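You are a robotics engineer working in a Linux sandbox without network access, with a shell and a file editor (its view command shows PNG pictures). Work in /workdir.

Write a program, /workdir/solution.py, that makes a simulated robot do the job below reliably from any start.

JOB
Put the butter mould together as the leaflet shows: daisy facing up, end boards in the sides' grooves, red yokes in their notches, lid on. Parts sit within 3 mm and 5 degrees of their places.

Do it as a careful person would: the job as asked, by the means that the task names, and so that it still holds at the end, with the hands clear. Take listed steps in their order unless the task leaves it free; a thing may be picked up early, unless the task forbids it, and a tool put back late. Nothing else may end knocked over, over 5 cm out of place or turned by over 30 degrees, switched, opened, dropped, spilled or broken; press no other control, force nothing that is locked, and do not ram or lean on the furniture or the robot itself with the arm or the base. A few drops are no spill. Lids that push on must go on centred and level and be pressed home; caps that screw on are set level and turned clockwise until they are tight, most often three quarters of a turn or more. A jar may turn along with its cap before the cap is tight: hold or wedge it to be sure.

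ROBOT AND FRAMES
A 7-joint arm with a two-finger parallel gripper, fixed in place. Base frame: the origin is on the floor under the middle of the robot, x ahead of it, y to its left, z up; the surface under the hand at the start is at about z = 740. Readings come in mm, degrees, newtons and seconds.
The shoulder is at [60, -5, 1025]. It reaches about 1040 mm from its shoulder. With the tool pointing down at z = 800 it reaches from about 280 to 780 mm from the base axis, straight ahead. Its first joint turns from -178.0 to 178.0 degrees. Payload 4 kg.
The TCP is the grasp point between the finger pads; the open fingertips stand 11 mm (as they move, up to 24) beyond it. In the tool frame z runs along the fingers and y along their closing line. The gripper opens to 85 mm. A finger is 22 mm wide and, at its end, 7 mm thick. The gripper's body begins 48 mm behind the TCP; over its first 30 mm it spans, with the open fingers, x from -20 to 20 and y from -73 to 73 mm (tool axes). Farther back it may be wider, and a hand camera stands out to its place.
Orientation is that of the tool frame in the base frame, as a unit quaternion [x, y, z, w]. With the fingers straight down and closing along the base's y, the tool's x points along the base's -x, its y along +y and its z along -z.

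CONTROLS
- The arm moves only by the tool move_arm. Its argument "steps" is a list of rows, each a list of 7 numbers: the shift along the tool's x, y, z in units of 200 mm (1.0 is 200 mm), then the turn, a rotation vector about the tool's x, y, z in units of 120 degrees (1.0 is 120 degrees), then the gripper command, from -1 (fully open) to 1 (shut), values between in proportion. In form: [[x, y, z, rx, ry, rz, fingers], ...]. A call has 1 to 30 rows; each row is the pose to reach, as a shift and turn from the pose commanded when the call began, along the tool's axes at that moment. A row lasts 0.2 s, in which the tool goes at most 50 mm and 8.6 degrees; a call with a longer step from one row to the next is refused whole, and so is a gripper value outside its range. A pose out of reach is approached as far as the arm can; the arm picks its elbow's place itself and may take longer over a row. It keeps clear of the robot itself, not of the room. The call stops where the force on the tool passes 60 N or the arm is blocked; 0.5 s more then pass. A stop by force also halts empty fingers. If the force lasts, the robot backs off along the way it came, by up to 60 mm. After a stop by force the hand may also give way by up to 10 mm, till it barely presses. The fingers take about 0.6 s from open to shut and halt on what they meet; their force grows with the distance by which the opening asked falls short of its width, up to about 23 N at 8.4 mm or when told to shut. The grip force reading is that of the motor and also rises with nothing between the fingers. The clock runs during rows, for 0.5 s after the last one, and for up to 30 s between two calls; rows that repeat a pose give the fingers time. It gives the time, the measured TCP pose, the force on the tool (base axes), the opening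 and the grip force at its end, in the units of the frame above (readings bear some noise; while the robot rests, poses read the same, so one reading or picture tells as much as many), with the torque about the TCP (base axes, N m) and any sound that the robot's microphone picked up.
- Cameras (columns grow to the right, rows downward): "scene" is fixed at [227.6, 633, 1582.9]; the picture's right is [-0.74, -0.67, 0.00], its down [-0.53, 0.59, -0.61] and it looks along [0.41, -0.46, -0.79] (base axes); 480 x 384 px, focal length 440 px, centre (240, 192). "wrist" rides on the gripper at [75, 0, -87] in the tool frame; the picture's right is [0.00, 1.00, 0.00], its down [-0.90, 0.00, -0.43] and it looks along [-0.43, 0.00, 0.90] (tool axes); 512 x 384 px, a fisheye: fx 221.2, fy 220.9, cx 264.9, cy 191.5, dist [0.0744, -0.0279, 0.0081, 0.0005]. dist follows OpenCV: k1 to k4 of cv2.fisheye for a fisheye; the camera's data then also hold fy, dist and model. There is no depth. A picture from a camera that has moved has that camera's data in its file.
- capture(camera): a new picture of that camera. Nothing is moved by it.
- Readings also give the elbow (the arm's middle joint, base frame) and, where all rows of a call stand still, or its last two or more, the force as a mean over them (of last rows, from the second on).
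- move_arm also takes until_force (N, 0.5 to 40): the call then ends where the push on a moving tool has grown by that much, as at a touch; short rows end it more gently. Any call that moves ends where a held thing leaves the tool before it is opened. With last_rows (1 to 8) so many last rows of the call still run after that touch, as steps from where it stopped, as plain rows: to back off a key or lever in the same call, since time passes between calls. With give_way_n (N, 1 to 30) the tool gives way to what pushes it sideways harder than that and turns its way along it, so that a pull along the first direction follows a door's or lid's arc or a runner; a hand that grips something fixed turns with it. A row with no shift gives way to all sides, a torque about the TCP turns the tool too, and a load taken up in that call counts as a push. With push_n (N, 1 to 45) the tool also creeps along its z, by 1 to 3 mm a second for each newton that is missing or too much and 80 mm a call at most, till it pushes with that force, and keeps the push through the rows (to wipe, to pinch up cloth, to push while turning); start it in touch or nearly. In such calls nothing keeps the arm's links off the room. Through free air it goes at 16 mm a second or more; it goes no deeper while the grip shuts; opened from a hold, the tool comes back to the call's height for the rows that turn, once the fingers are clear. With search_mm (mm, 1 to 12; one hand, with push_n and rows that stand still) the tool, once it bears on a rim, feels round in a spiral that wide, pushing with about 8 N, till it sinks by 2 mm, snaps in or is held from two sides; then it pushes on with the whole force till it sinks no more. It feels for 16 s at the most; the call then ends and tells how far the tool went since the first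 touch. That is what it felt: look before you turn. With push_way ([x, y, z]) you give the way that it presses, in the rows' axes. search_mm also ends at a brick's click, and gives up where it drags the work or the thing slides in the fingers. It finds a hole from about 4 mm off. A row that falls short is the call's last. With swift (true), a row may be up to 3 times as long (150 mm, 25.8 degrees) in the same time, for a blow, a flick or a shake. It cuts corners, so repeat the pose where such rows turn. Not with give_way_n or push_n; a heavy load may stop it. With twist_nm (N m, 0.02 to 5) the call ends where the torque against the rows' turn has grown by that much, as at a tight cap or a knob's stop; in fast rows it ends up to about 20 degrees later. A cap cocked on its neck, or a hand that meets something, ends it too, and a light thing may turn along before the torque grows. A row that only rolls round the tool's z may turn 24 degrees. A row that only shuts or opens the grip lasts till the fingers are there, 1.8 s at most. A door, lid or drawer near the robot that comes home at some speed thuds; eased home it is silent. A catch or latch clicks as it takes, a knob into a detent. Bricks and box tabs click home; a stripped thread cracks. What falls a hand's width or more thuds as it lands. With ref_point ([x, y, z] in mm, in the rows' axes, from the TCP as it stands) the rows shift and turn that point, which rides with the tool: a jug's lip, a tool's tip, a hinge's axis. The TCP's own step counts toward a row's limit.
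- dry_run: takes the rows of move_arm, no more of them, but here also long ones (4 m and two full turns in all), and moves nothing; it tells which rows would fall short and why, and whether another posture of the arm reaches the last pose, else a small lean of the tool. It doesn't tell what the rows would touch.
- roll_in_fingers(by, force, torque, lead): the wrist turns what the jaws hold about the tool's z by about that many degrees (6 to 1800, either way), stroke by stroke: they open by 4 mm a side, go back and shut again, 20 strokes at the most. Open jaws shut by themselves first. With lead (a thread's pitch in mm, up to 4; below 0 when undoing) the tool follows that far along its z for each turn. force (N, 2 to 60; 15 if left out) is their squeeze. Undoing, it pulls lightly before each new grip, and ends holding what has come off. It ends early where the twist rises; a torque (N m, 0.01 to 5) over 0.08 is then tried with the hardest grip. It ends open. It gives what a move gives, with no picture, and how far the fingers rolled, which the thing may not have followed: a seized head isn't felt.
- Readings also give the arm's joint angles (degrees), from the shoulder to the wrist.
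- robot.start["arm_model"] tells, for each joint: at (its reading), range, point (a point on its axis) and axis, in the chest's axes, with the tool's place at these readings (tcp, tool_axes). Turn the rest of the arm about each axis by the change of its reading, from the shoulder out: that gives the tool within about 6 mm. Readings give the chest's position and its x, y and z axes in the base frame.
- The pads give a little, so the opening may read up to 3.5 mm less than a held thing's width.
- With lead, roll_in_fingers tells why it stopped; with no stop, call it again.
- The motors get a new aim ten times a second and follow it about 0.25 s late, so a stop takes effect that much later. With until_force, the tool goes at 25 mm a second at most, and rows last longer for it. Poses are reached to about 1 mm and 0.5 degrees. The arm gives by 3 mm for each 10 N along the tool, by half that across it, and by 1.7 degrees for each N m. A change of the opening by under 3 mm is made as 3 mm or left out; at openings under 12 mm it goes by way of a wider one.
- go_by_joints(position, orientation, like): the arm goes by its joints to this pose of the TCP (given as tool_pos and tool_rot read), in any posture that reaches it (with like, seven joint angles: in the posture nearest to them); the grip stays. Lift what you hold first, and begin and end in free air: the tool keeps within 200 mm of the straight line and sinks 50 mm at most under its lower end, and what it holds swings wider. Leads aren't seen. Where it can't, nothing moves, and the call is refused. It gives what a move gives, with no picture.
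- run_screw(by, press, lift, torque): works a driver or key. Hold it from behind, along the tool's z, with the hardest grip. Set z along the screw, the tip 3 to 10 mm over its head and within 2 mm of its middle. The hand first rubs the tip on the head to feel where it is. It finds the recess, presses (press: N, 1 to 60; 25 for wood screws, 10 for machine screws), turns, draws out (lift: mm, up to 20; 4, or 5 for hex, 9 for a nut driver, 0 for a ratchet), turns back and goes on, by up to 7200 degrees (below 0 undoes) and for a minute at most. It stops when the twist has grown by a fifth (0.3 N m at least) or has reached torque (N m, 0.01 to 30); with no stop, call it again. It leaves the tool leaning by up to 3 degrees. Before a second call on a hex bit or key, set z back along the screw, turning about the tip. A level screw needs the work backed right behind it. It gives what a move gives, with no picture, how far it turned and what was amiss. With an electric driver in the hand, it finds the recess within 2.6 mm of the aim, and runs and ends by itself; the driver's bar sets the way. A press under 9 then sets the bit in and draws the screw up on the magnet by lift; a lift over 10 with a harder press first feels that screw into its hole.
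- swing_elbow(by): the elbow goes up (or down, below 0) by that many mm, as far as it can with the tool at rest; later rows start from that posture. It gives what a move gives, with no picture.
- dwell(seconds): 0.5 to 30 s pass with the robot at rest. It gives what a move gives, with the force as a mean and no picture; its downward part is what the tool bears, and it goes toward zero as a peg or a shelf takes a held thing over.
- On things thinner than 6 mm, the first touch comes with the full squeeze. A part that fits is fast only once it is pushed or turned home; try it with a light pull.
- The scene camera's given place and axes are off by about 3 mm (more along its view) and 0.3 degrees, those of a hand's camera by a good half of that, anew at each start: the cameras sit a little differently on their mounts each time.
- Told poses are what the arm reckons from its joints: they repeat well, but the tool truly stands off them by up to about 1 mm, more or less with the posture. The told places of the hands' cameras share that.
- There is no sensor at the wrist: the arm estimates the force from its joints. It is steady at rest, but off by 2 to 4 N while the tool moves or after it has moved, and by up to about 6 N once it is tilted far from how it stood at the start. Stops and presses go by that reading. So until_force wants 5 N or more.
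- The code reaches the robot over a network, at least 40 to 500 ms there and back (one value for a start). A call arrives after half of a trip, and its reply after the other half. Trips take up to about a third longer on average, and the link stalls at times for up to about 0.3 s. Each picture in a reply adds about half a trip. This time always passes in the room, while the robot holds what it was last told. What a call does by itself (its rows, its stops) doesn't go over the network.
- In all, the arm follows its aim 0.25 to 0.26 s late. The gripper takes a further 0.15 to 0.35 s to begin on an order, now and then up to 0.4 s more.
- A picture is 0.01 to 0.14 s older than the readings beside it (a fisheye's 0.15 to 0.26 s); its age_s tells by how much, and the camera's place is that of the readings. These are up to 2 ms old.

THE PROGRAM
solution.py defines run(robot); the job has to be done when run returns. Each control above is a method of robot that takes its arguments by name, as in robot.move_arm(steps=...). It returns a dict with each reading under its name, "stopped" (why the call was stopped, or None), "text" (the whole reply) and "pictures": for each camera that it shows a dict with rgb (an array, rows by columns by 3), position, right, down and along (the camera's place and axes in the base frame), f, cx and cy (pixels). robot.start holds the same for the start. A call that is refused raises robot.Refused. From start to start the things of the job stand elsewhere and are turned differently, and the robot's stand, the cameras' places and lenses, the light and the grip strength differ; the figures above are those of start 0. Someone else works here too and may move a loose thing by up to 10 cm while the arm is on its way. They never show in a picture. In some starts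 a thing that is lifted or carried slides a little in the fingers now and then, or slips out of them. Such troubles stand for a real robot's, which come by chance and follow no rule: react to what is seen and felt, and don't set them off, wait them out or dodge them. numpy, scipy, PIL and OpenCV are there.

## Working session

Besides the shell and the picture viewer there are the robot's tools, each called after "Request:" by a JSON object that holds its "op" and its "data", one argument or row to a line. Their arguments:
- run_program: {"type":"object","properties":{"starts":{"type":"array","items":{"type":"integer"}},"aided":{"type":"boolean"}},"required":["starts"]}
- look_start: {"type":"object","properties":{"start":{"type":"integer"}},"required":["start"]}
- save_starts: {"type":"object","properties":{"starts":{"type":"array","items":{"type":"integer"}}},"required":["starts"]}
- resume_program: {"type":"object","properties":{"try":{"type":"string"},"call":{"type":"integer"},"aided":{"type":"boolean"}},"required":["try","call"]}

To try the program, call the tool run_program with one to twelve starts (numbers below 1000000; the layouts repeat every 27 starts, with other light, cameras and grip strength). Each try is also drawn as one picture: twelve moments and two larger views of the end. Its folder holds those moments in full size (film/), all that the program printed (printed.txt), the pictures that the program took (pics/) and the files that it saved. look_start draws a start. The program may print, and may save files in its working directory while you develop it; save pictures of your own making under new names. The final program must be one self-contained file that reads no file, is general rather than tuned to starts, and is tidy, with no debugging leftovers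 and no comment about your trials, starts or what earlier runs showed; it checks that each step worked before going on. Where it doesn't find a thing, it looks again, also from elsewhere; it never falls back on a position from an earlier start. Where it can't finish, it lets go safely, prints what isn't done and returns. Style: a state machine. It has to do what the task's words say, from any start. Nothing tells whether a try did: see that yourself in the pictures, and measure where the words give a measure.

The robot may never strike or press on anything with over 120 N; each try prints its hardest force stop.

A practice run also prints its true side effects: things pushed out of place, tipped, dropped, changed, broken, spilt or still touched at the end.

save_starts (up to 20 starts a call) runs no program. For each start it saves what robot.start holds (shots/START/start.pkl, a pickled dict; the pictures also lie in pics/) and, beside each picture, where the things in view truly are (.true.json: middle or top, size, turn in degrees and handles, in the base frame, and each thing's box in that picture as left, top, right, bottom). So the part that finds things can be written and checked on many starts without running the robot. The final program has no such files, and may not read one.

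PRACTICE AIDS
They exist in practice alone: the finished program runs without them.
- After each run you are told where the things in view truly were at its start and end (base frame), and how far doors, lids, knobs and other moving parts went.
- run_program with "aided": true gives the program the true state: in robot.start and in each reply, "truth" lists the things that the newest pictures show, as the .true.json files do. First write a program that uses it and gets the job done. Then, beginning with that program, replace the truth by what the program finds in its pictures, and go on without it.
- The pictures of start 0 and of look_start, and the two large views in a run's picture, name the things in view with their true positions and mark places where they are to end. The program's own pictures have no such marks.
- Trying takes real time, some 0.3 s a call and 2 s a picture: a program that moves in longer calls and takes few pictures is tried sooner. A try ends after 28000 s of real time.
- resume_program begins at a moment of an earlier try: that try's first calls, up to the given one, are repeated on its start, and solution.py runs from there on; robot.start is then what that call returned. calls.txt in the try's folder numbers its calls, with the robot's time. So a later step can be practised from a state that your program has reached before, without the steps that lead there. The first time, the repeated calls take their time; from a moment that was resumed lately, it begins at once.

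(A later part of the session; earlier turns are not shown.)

View /workdir/tmp/m0.png

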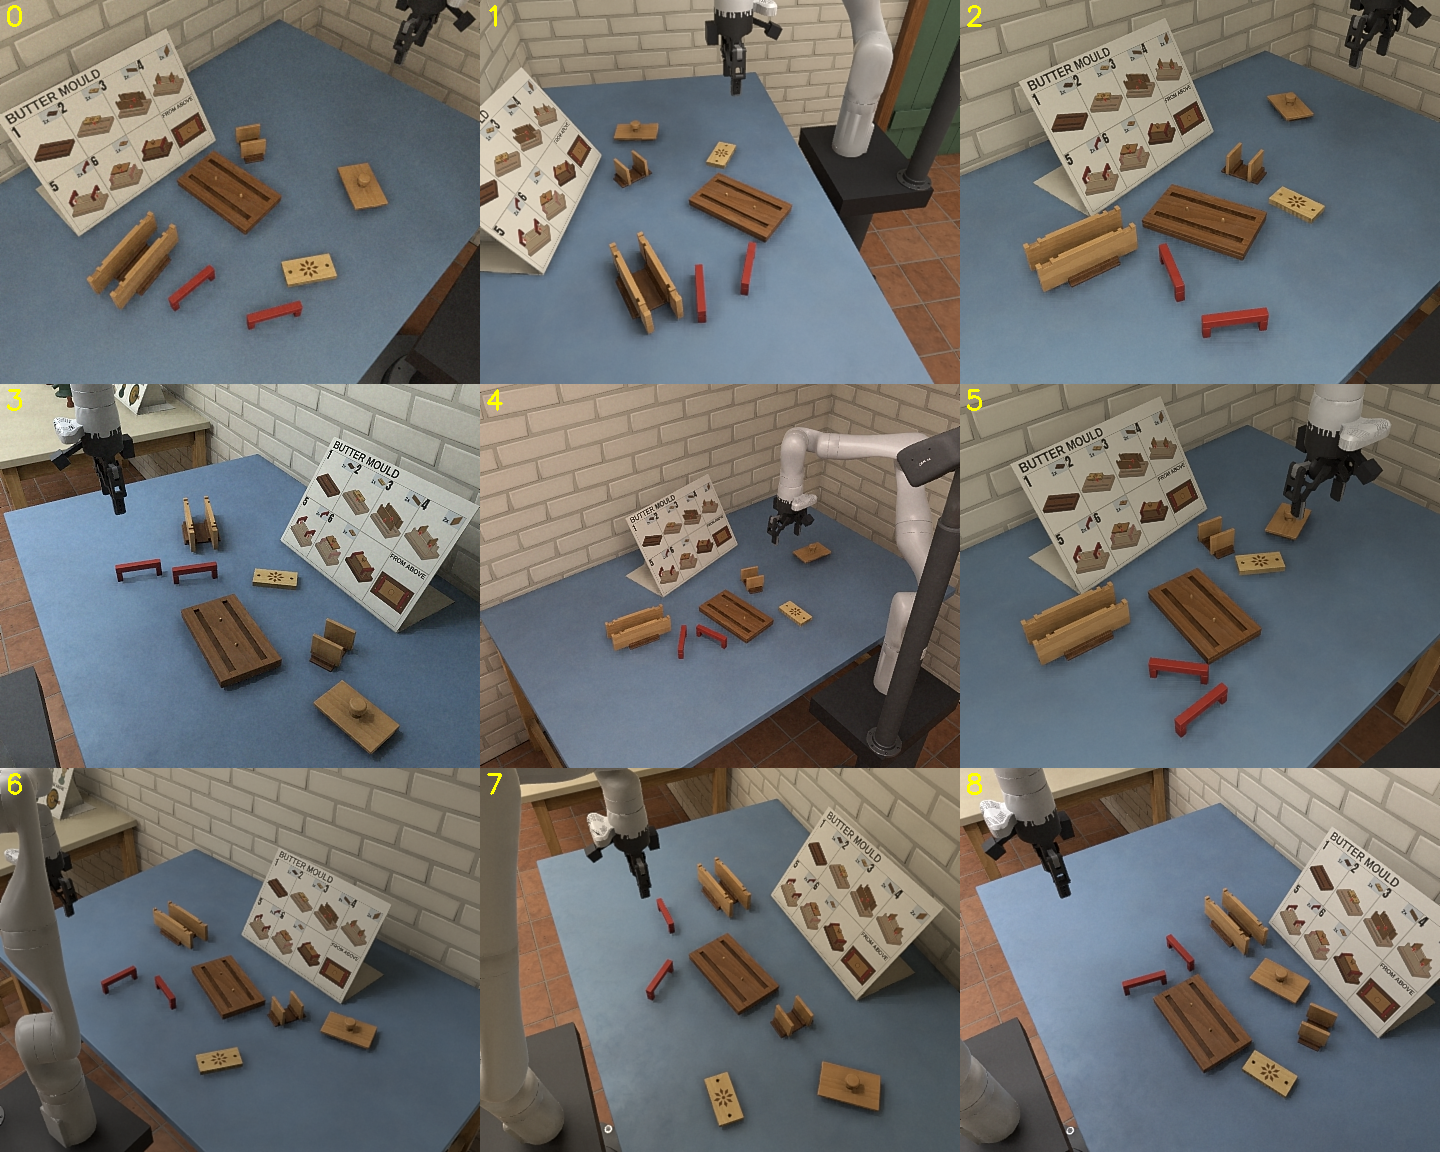

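View /workdir/tmp/m1.png

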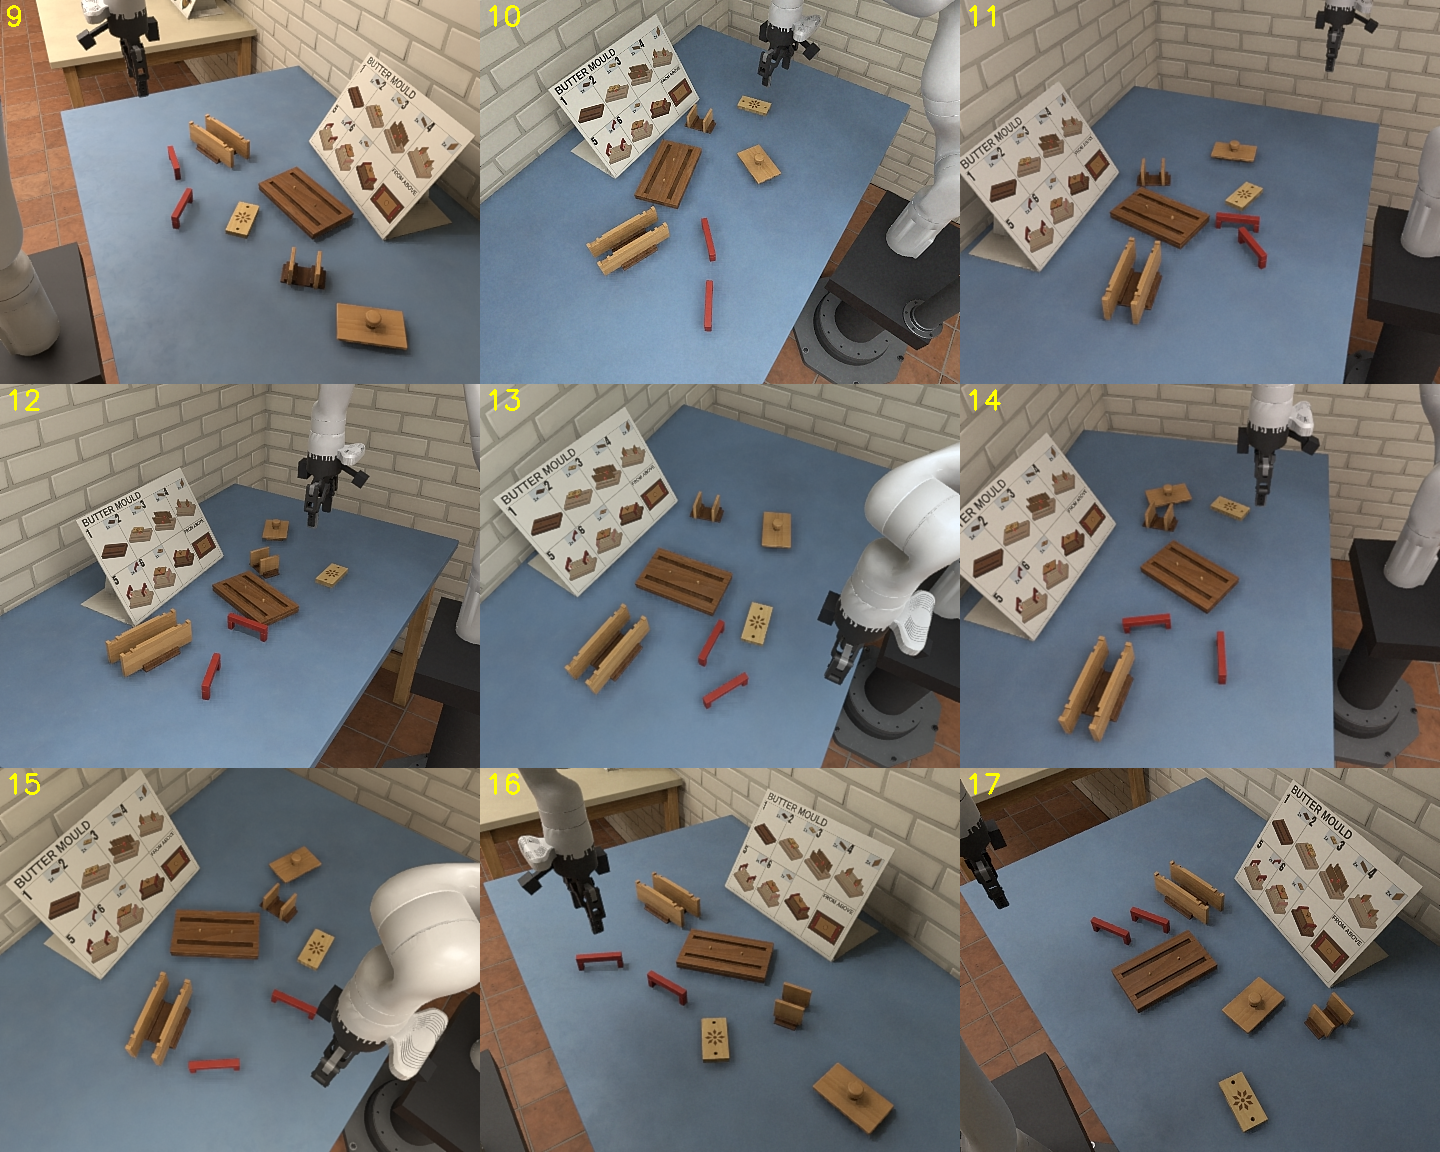

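View /workdir/tmp/m2.png

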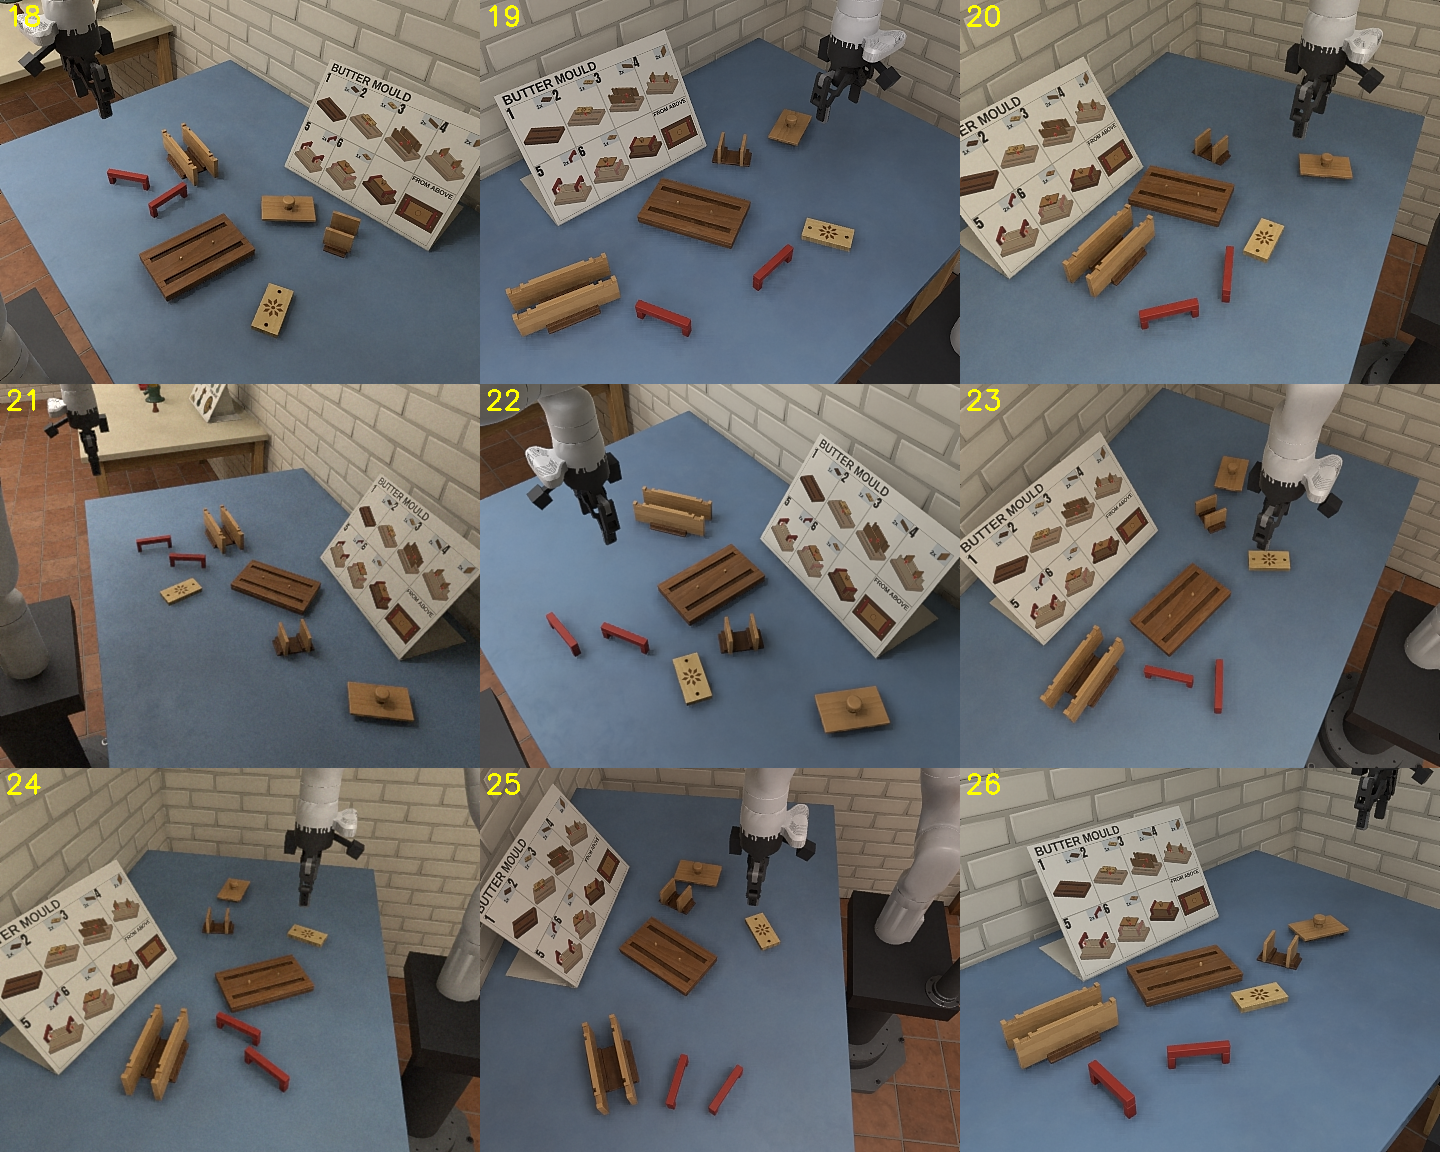

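```bash
cd /workdir; cat > solution.py <<'E'
import numpy as np, pickle, time
from scipy.spatial.transform import Rotation as Rot
DOWN=np.diag([-1.,1,-1])
def Rz(d): return Rot.from_euler('z',d,degrees=True).as_matrix()
def Ry(d): return Rot.from_euler('y',d,degrees=True).as_matrix()
CAM=np.array([75.,0,-87]); 
class A:
    def __init__(s,robot):
        s.r=robot; s.last=robot.start; s.g=-1; s.shots=[]
    @property
    def p(s): return np.array(s.last['tool_pos'])
    @property
    def R(s): return Rot.from_quat(s.last['tool_rot']).as_matrix()
    def go(s,p,R,step=40,**k):
        for it in range(5):
            d=s.R.T@(np.array(p)-s.p); rv=Rot.from_matrix(s.R.T@R).as_rotvec(degrees=True)
            n=int(max(1,np.ceil(np.linalg.norm(d)/step),np.ceil(np.linalg.norm(rv)/8)))
            rows=[list(d*i/n/200)+list(rv*i/n/120)+[s.g] for i in range(1,n+1)]
            s.last=s.r.move_arm(steps=rows[:30],**k)
            if n<=30: break
        print('go',np.round(p,1),'->',s.p,round(float(np.degrees(Rot.from_matrix(s.R.T@R).magnitude())),2),s.last['stopped'],s.last['joint angles'],list(s.last['pictures']))
    def snap(s,name):
        r=s.r.capture(camera='wrist')
        s.shots.append((name,r))
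    def look(s,name,target,dist,yaw,pitch=0):
        R=Rz(yaw)@Ry(-pitch)@DOWN
        along=R@np.array([-.43,0,.9027])
        c=np.array(target)-along*dist
        s.go(c-R@CAM,R)
        s.snap(name)
def run(robot):
    a=A(robot)
    T={}
    for t in robot.start['truth']: T.setdefault(t['name'],[]).append(t)
    print(robot.start['truth'])
    a.go([550,100,1000],DOWN); print(a.last['text']); print(a.last.keys())
    a.snap('over'); print(a.shots[-1][1]['text'])
    a.go([700,200,1000],Ry(-25)@DOWN); a.snap('leaf')
    a.go([760,300,950],Ry(-25)@DOWN); a.snap('leaf')
    a.go([760,200,950],Ry(-25)@DOWN); a.snap('leaf')
    a.go([760,100,950],Ry(-25)@DOWN); a.snap('leaf')
    a.go([600,100,950],DOWN)
    for name,dist in (('mould base',190),('daisy plate',160),('mould lid',190),('end board',180),('locking yoke',175),('grooved side',190)):
        t=T[name][0]
        c=np.array(t['centre'],float)
        y0=(t['yaw']+45)%90-45
        for yaw,pitch in ((y0,0),(y0,-25),(y0+90 if y0<0 else y0-90,0),(y0+(45 if y0<0 else -45),15)):
            a.go(a.p*[1,1,0]+[0,0,880],a.R)
            a.look(name,c,dist,yaw,pitch)
    pickle.dump(a.shots,open('shots.pkl','wb'))
E
```

```text
(no output)
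```

Request:
{"op": "run_program", "data": {
  "starts": [0],
  "aided": true
}}

```text
start 0: the program ran to its end; ended at 76 s after 83 calls; force stops 0; side effects: none; picture: runs/004_start0/film.png
truly, at the start (base frame, mm): mould base middle [676.0, 174.0, 756.0], turned -180.0 degrees; daisy plate middle [409.0, 216.0, 747.0], turned -127.0 degrees; grooved side middle [657.0, 442.0, 776.0], turned -81.0 degrees; end board middle [710.0, 46.0, 771.0], turned -125.0 degrees; locking yoke middle [557.0, 411.0, 761.0], turned 85.0 degrees; grooved side middle [716.0, 452.0, 776.0], turned -81.0 degrees; end board middle [755.0, 14.0, 771.0], turned -125.0 degrees; locking yoke middle [398.0, 346.0, 761.0], turned 57.0 degrees; mould lid middle [446.0, -46.0, 764.0], turned 143.0 degrees; narrow drying stand middle [733.0, 30.0, 748.0], turned -125.0 degrees
truly, at the end (base frame, mm): mould base middle [676.0, 174.0, 756.0], turned -180.0 degrees; daisy plate middle [409.0, 216.0, 747.0], turned -127.0 degrees; grooved side middle [657.0, 442.0, 776.0], turned -81.0 degrees; end board middle [710.0, 46.0, 771.0], turned -125.0 degrees; locking yoke middle [557.0, 411.0, 761.0], turned 85.0 degrees; grooved side middle [716.0, 452.0, 776.0], turned -81.0 degrees; end board middle [755.0, 14.0, 771.0], turned -125.0 degrees; locking yoke middle [398.0, 346.0, 761.0], turned 57.0 degrees; mould lid middle [446.0, -46.0, 764.0], turned 143.0 degrees; wide drying stand middle [687.0, 447.0, 748.0], turned -81.0 degrees; leaflet middle [928.0, 273.0, 873.0], turned -93.0 degrees; narrow drying stand middle [733.0, 30.0, 748.0], turned -125.0 degrees
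 879.8] 0.16 None [46.6, 36.3, 86.3, 131.8, -63.9, 53.7, -92.5] []
go [708.   47.4 846.5] -> [676.1  38.4 848.8] 5.23 None [32.6, 82.9, 105.9, 66.5, -90.3, 105.8, -175.2] []
go [676.1  38.4 880. ] -> [676.1  40.4 861.5] 0.59 None [33.0, 79.2, 101.4, 65.5, -85.1, 103.1, -175.3] []
go [734.4  28.9 840.4] -> [675.9  39.7 862.2] 27.25 None [33.0, 79.2, 101.5, 65.6, -85.1, 103.1, -175.3] []
go [675.9  39.7 880. ] -> [675.1  40.7 873.7] 0.0 None [32.9, 78.5, 102.3, 65.0, -84.9, 104.3, -175.5] []
go [708.6  44.  846.5] -> [708.8  43.8 846.4] 0.54 None [27.8, 77.8, 93.4, 53.4, -82.2, 100.0, -97.8] []
go [708.8  43.8 880. ] -> [708.3  44.5 880.1] 0.15 None [27.1, 74.7, 93.4, 50.9, -80.1, 102.1, -99.3] []
go [688.5  42.2 843.3] -> [688.3  41.2 843.2] 0.41 None [39.0, 77.8, 96.1, 82.8, -90.5, 88.6, -125.7] []
go [688.3  41.2 880. ] -> [688.2  41.5 880.1] 0.16 None [38.7, 74.6, 97.9, 80.5, -87.7, 91.0, -127.1] []
go [556.8 411.  832. ] -> [584.2 333.3 843.9] 4.71 None [62.9, 80.1, 99.5, 67.9, -85.1, 99.3, -175.3] []
go [584.2 333.3 880. ] -> [583.  335.1 858.5] 0.46 None [62.7, 80.1, 102.6, 67.0, -86.5, 102.2, -175.3] []
go [586.7 408.4 825.4] -> [582.8 334.9 858.2] 28.35 None [62.7, 80.2, 102.5, 67.0, -86.4, 102.2, -175.2] []
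go [582.8 334.9 880. ] -> [582.2 335.4 868.2] 0.0 None [62.6, 79.2, 102.7, 66.4, -85.7, 102.7, -175.6] []
go [557.  410.8 832. ] -> [556.3 410.9 831.7] 0.65 None [65.0, 79.0, 93.3, 56.6, -82.3, 98.6, -101.9] []
go [556.3 410.9 880. ] -> [556.5 410.5 880.8] 0.27 None [63.8, 75.1, 94.9, 53.0, -80.6, 102.5, -103.8] []
go [542.7 399.  829.5] -> [542.3 398.5 828.7] 0.42 None [75.8, 79.1, 95.6, 84.4, -90.8, 87.0, -130.9] []
go [542.3 398.5 880. ] -> [542.6 399.  880.4] 0.19 None [75.5, 74.9, 98.6, 81.5, -87.1, 90.5, -132.7] []
go [650.4 441.  860.5] -> [615.7 426.8 866.8] 11.04 None [56.9, 76.8, 93.7, 41.6, -85.1, 97.7, -175.4] []
go [615.7 426.8 880. ] -> [614.5 426.9 879.7] 0.28 None [56.8, 75.7, 93.6, 41.1, -84.4, 98.4, -175.6] []
go [686.3 446.6 855.4] -> [614.3 427.3 880.1] 31.39 None [56.8, 75.6, 93.7, 41.0, -84.4, 98.4, -175.7] []
go [614.3 427.3 880. ] -> [614.3 427.3 880. ] 0.0 None [56.8, 75.6, 93.7, 41.0, -84.4, 98.4, -175.7] []
go [656.  448.6 860.5] -> [614.3 427.3 880. ] 100.22 None [56.8, 75.6, 93.7, 41.0, -84.4, 98.4, -175.7] []
go [614.3 427.3 880. ] -> [614.3 427.3 880. ] 0.0 None [56.8, 75.6, 93.7, 41.0, -84.4, 98.4, -175.7] []
go [634.1 458.7 855.9] -> [614.3 427.3 880. ] 56.12 None [56.8, 75.6, 93.7, 41.0, -84.4, 98.4, -175.7] []
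```

```bash
cd /workdir; ls runs/004_start0 runs/004_start0/pics | head -30; head -c 9000 runs/004_start0/printed.txt | tail -c 7200
```

```text
runs/004_start0:
calls.txt
film
film.png
pics
printed.txt
shots.pkl
solution.py

runs/004_start0/pics:
000_scene.json
000_scene.png
000_wrist.json
000_wrist.png
002_wrist.json
002_wrist.png
004_wrist.json
004_wrist.png
007_wrist.json
007_wrist.png
009_wrist.json
009_wrist.png
011_wrist.json
011_wrist.png
016_wrist.json
016_wrist.png
019_wrist.json
019_wrist.png
023_wrist.json
023_wrist.png
 'locking yoke', 'centre': [557.0, 411.0, 761.0], 'size': [108.0, 16.0, 42.0], 'yaw': 85.0, 'tilt': 0, 'foot_top_z': [740.0, 782.0]}, {'name': 'grooved side', 'centre': [716.0, 452.0, 776.0], 'size': [190.0, 12.0, 60.0], 'yaw': -81.0, 'tilt': 0, 'foot_top_z': [746.0, 806.0]}, {'name': 'end board', 'centre': [755.0, 14.0, 771.0], 'size': [64.0, 8.0, 51.0], 'yaw': -125.0, 'tilt': 0, 'foot_top_z': [746.0, 797.0]}, {'name': 'locking yoke', 'centre': [398.0, 346.0, 761.0], 'size': [108.0, 16.0, 42.0], 'yaw': 57.0, 'tilt': 0, 'foot_top_z': [740.0, 782.0]}, {'name': 'mould lid', 'centre': [446.0, -46.0, 764.0], 'size': [128.0, 80.0, 48.0], 'yaw': 143.0, 'tilt': 0, 'foot_top_z': [740.0, 788.0]}, {'name': 'narrow drying stand', 'centre': [733.0, 30.0, 748.0], 'size': [50.0, 95.0, 16.0], 'yaw': -125.0, 'tilt': 0, 'foot_top_z': [740.0, 756.0]}]
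go [ 550  100 1000] -> [550.4  99.8 999.3] 0.26 None [35.8, 31.5, 41.3, 79.0, -20.5, 77.1, -174.2] []
t: 2.4
tool_pos: [550.4, 99.8, 999.3]
tool_rot: [-0.001, 1.0, -0.002, 0.0]
wrist_force: [0.1, -0.6, 0.9]
torque: [0.12, 0.06, 0.02]
gripper_width: 85.3
grasp_force: 0.1
joint angles: [35.8, 31.5, 41.3, 79.0, -20.5, 77.1, -174.2]
elbow: [245.0, 124.9, 1380.9]
joints allow a turn about the tool's z of: [30.0, -360.0]
chest position: [0.1, -0.0, 1024.9]
chest axes: [[1.0, 0.0, 0.0], [0.0, 1.0, 0.0], [0.0, 0.0, 1.0]]
dict_keys(['stopped', 'text', 't', 'tool_pos', 'tool_rot', 'wrist_force', 'torque', 'gripper_width', 'grasp_force', 'joint angles', 'elbow', "joints allow a turn about the tool's z of", 'chest position', 'chest axes', 'truth', 'pictures'])
taken
go [ 700  200 1000] -> [ 700.7  200.  1001.7] 0.29 None [49.3, 43.9, 57.6, 71.3, -38.4, 58.2, -175.0] []
go [760 300 950] -> [751.2 287.7 956.2] 0.37 None [51.2, 75.4, 106.6, 53.1, -89.8, 86.9, -175.5] []
go [760 200 950] -> [759.9 200.  950.3] 0.29 None [47.4, 75.1, 105.5, 62.5, -91.2, 86.4, -162.8] []
go [760 100 950] -> [760.  100.4 950. ] 0.29 None [41.3, 73.9, 104.4, 69.7, -92.5, 87.2, -149.6] []
go [600 100 950] -> [599.7 100.4 950.8] 0.34 None [45.6, 65.0, 96.8, 74.0, -67.1, 102.4, -147.5] []
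go [599.7 100.4 880. ] -> [599.5  99.4 879.5] 0.38 None [46.5, 70.6, 93.7, 80.2, -71.1, 96.6, -144.7] []
go [669.3 174.  840.5] -> [668.8 175.2 840.1] 0.56 None [42.5, 76.0, 89.1, 59.1, -77.0, 96.5, -162.9] []
go [668.8 175.2 880. ] -> [668.8 174.1 880.4] 0.75 None [41.7, 72.3, 89.3, 56.7, -74.6, 98.9, -163.6] []
go [705.6 174.  835.4] -> [681.7 174.  864.2] 16.06 None [30.2, 78.0, 95.1, 34.0, -86.8, 111.8, -175.0] []
go [681.7 174.  880. ] -> [680.7 175.3 874.5] 0.11 None [30.0, 78.2, 99.6, 33.1, -90.9, 114.0, -175.6] []
go [676.  180.7 840.5] -> [680.  175.8 874.7] 90.09 None [30.7, 78.2, 99.8, 34.2, -90.6, 113.8, -175.6] []
go [680.  175.8 880. ] -> [679.2 176.4 879.1] 0.11 None [30.6, 76.9, 96.2, 33.9, -86.9, 112.9, -175.8] []
go [656.  194.  835.9] -> [677.6 177.3 878.2] 48.35 None [32.4, 78.2, 100.7, 37.5, -90.0, 113.3, -175.4] []
go [677.6 177.3 880. ] -> [677.2 177.2 879.7] 0.2 None [32.3, 78.0, 100.6, 37.2, -89.9, 113.5, -175.5] []
go [414.  212.3 804.4] -> [421.5 211.8 807.4] 1.58 None [71.5, 95.2, 116.7, 111.5, -84.6, 117.2, -175.4] []
go [421.5 211.8 880. ] -> [421.7 211.6 880.5] 0.11 None [72.1, 84.0, 118.4, 107.2, -74.5, 115.3, -175.4] []
go [432.9 198.  796.4] -> [433.2 198.6 796.4] 0.46 None [54.5, 76.7, 85.7, 98.1, -75.0, 109.2, -174.0] []
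go [433.2 198.6 880. ] -> [432.  198.5 880. ] 0.45 None [55.5, 71.4, 94.4, 95.3, -69.3, 117.4, -175.4] []
go [412.7 221.  804.4] -> [413.6 220.6 803.9] 0.27 None [77.6, 64.5, 83.5, 112.4, -68.0, 75.2, -96.6] []
go [413.6 220.6 880. ] -> [413.5 221.2 881. ] 0.23 None [80.1, 58.3, 91.4, 107.9, -59.1, 82.0, -101.2] []
go [400.2 214.8 804.1] -> [399.9 213.9 804. ] 0.43 None [88.8, 70.0, 93.5, 128.9, -83.5, 70.2, -129.6] []
go [399.9 213.9 880. ] -> [400.  214.7 880.1] 0.11 None [92.0, 62.5, 103.2, 124.1, -70.3, 73.7, -135.8] []
go [440.6 -42.  848.5] -> [439.9 -42.8 848.5] 0.38 None [43.8, 62.8, 94.0, 116.9, -63.9, 81.1, -145.2] []
go [439.9 -42.8 880. ] -> [439.4 -42.2 880.5] 0.27 None [45.1, 59.7, 97.1, 114.9, -59.8, 83.1, -147.2] []
go [469.7 -63.8 843.4] -> [470.2 -64.6 843.2] 0.56 None [20.5, 67.2, 78.0, 86.9, -55.4, 103.3, -154.7] []
go [470.2 -64.6 880. ] -> [469.2 -64.2 879.9] 0.36 None [21.1, 64.4, 80.7, 85.6, -53.2, 106.6, -155.1] []
go [442.  -51.4 848.5] -> [442.2 -51.  848.2] 0.17 None [38.2, 44.4, 72.2, 116.1, -50.7, 59.7, -67.7] []
go [442.2 -51.  880. ] -> [442.2 -51.8 880.2] 0.19 None [40.5, 41.5, 75.8, 113.9, -46.1, 63.1, -71.1] []
go [417.9 -49.9 843.9] -> [417.5 -49.6 844.4] 0.29 None [41.1, 40.4, 79.9, 134.6, -73.1, 52.1, -84.4] []
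go [417.5 -49.6 880. ] -> [418.6 -49.  879.8] 0.16 None [46.6, 36.3, 86.3, 131.8, -63.9, 53.7, -92.5] []
go [708.   47.4 846.5] -> [676.1  38.4 848.8] 5.23 None [32.6, 82.9, 105.9, 66.5, -90.3, 105.8, -175.2] []
go [676.1  38.4 880. ] -> [676.1  40.4 861.5] 0.59 None [33.0, 79.2, 101.4, 65.5, -85.1, 103.1, -175.3] []
go [734.4  28.9 840.4] -> [675.9  39.7 862.2] 27.25 None [33.0, 79.2, 101.5, 65.6, -85.1, 103.1, -175.3] []
go [675.9  39.7 880. ] -> [675.1  40.7 873.7] 0.0 None [32.9, 78.5, 102.3, 65.0, -84.9, 104.3, -175.5] []
go [708.6  44.  846.5] -> [708.8  43.8 846.4] 0.54 None [27.8, 77.8, 93.4, 53.4, -82.2, 100.0, -97.8] []
go [708.8  43.8 880. ] -> [708.3  44.5 880.1] 0.15 None [27.1, 74.7, 93.4, 50.9, -80.1, 102.1, -99.3] []
go [688.5  42.2 843.3] -> [688.3  41.2 843.2] 0.41 None [39.0, 77.8, 96.1, 82.8, -90.5, 88.6, -125.7] []
go [688.3  41.2 880. ] -> [688.2  41.5 880.1] 0.16 None [38.7, 74.6, 97.9, 80.5, -87.7, 91.0, -127.1] []
go [556.8 411.  832. ] -> [584.2 333.3 843.9] 4.71 None [62.9, 80.1, 99.5, 67.9, -85.1, 99.3, -175.3] []
go [584.2 333.3 880. ] -> [583.  335.1 858.5] 0.46 None [62.7, 80.1, 102.6, 67.0, -86.5, 102.2, -175.3] []
go [586.7 408.4 825.4] -> [582.8 334.9 858.2] 28.35 None [62.7, 80.2, 102.5, 67.0, -86.4, 102.2, -175.2] []
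go [582.8 334.9 880. ] -> [582.2 335.4 868.2] 0.0 None [62.6, 79.2, 102.7, 66.4, -85.7, 102.7, -175.6] []
go [557.  410.8 832. ] -> [556.3 410.9 831.7] 0.65 None [65.0, 79.0, 93.3, 56.6, -82.3, 98.6, -101.9] []
go [556.3 410.9 880. ] -> [556.5 410.5 880.8] 0.27 None [63.8, 75.1, 94.9, 53.0, -80.6, 102.5, -103.8] []
go [542.7 399.  829.5] -> [542.3 398.5 828.7] 0.42 None [75.8, 79.1, 95.6, 84.4, -90.8, 87.0, -130.9] []
go [542.3 398.5 880. ] -> [542.6 399.  880.4] 0.19 None [75.5, 74.9, 98.6, 81.5, -87.1, 90.5, -132.7] []
go [650.4 441.  860.5] -> [615.7 426.8 866.8] 11.04 None [56.9, 76.8, 93.7, 41.6, -85.1, 97.7, -175.4] []
go [615.7 426.8 880. ] -> [614.5 426.9 879.7] 0.28 None [56.8, 75.7, 93.6, 41.1, -84.4, 98.4, -175.6] []
go [686.3 446.6 855.4] -> [614.3 427.3 880.1] 31.39 None [56.8, 75.6, 93.7, 41.0, -84.4, 98.4, -175.7] []
go [614.3 427.3 880. ] -> [614.3 427.3 880. ] 0.0 None [56.8, 75.6, 93.7, 41.0, -84.4, 98.4, -175.7] []
go [656.  448.6 860.5] -> [614.3 427.3 880. ] 100.22 None [56.8, 75.6, 93.7, 41.0, -84.4, 98.4, -175.7] []
go [614.3 427.3 880. ] -> [614.3 427.3 880. ] 0.0 None [56.8, 75.6, 93.7, 41.0, -84.4, 98.4, -175.7] []
go [634.1 458.7 855.9] -> [614.3 427.3 880. ] 56.12 None [56.8, 75.6, 93.7, 41.0, -84.4, 98.4, -175.7] []
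```

View /workdir/runs/004_start0/film.png

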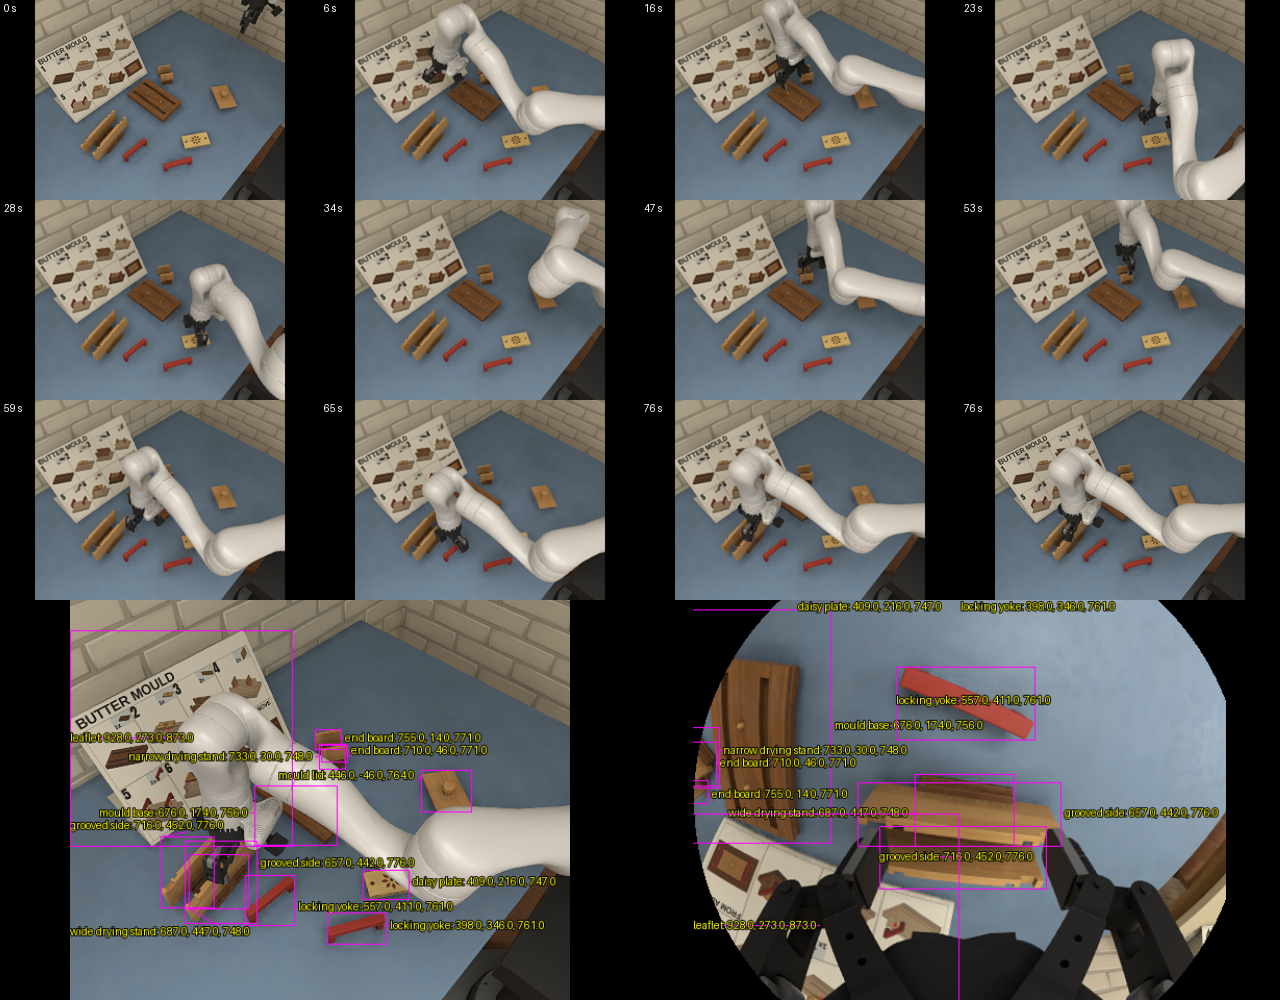

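```bash
cd /workdir; cat > tmp/mont.py <<'E'
import sys,cv2,numpy as np
def mont(ims,cols,out,scale=1,labels=None):
    ims=[cv2.resize(i,None,fx=scale,fy=scale,interpolation=cv2.INTER_CUBIC) if scale!=1 else i.copy() for i in ims]
    if labels:
        for i,l in zip(ims,labels): cv2.putText(i,str(l),(4,18),0,0.6,(255,255,0),2)
    h=max(i.shape[0] for i in ims); w=max(i.shape[1] for i in ims)
    ims=[np.pad(i,((0,h-i.shape[0]),(0,w-i.shape[1]),(0,0))) for i in ims]
    while len(ims)%cols: ims.append(np.zeros_like(ims[0]))
    cv2.imwrite(out,np.vstack([np.hstack(ims[r:r+cols]) for r in range(0,len(ims),cols)])[...,::-1])
E
cd tmp; python3 -c "
import pickle,numpy as np
from mont import mont
S=pickle.load(open('../runs/004_start0/shots.pkl','rb'))
print([(i,n) for i,(n,r) in enumerate(S)]); print(S[0][1].keys())
im=lambda i:S[i][1]['pictures']['wrist']['rgb']
mont([np.ascontiguousarray(im(i)[::-1,::-1]) for i in (1,2,3,4)],2,'a.png',1.6)
mont([im(i) for i in (5,6,9,10,11,12,13,14,15,16,17,19,20,21,23,24)],4,'b.png',1,labels=(5,6,9,10,11,12,13,14,15,16,17,19,20,21,23,24))
"
```

```text
[(0, 'over'), (1, 'leaf'), (2, 'leaf'), (3, 'leaf'), (4, 'leaf'), (5, 'mould base'), (6, 'mould base'), (7, 'mould base'), (8, 'mould base'), (9, 'daisy plate'), (10, 'daisy plate'), (11, 'daisy plate'), (12, 'daisy plate'), (13, 'mould lid'), (14, 'mould lid'), (15, 'mould lid'), (16, 'mould lid'), (17, 'end board'), (18, 'end board'), (19, 'end board'), (20, 'end board'), (21, 'locking yoke'), (22, 'locking yoke'), (23, 'locking yoke'), (24, 'locking yoke'), (25, 'grooved side'), (26, 'grooved side'), (27, 'grooved side'), (28, 'grooved side')]
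dict_keys(['stopped', 'text', 'taken', 'truth', 'pictures'])
```

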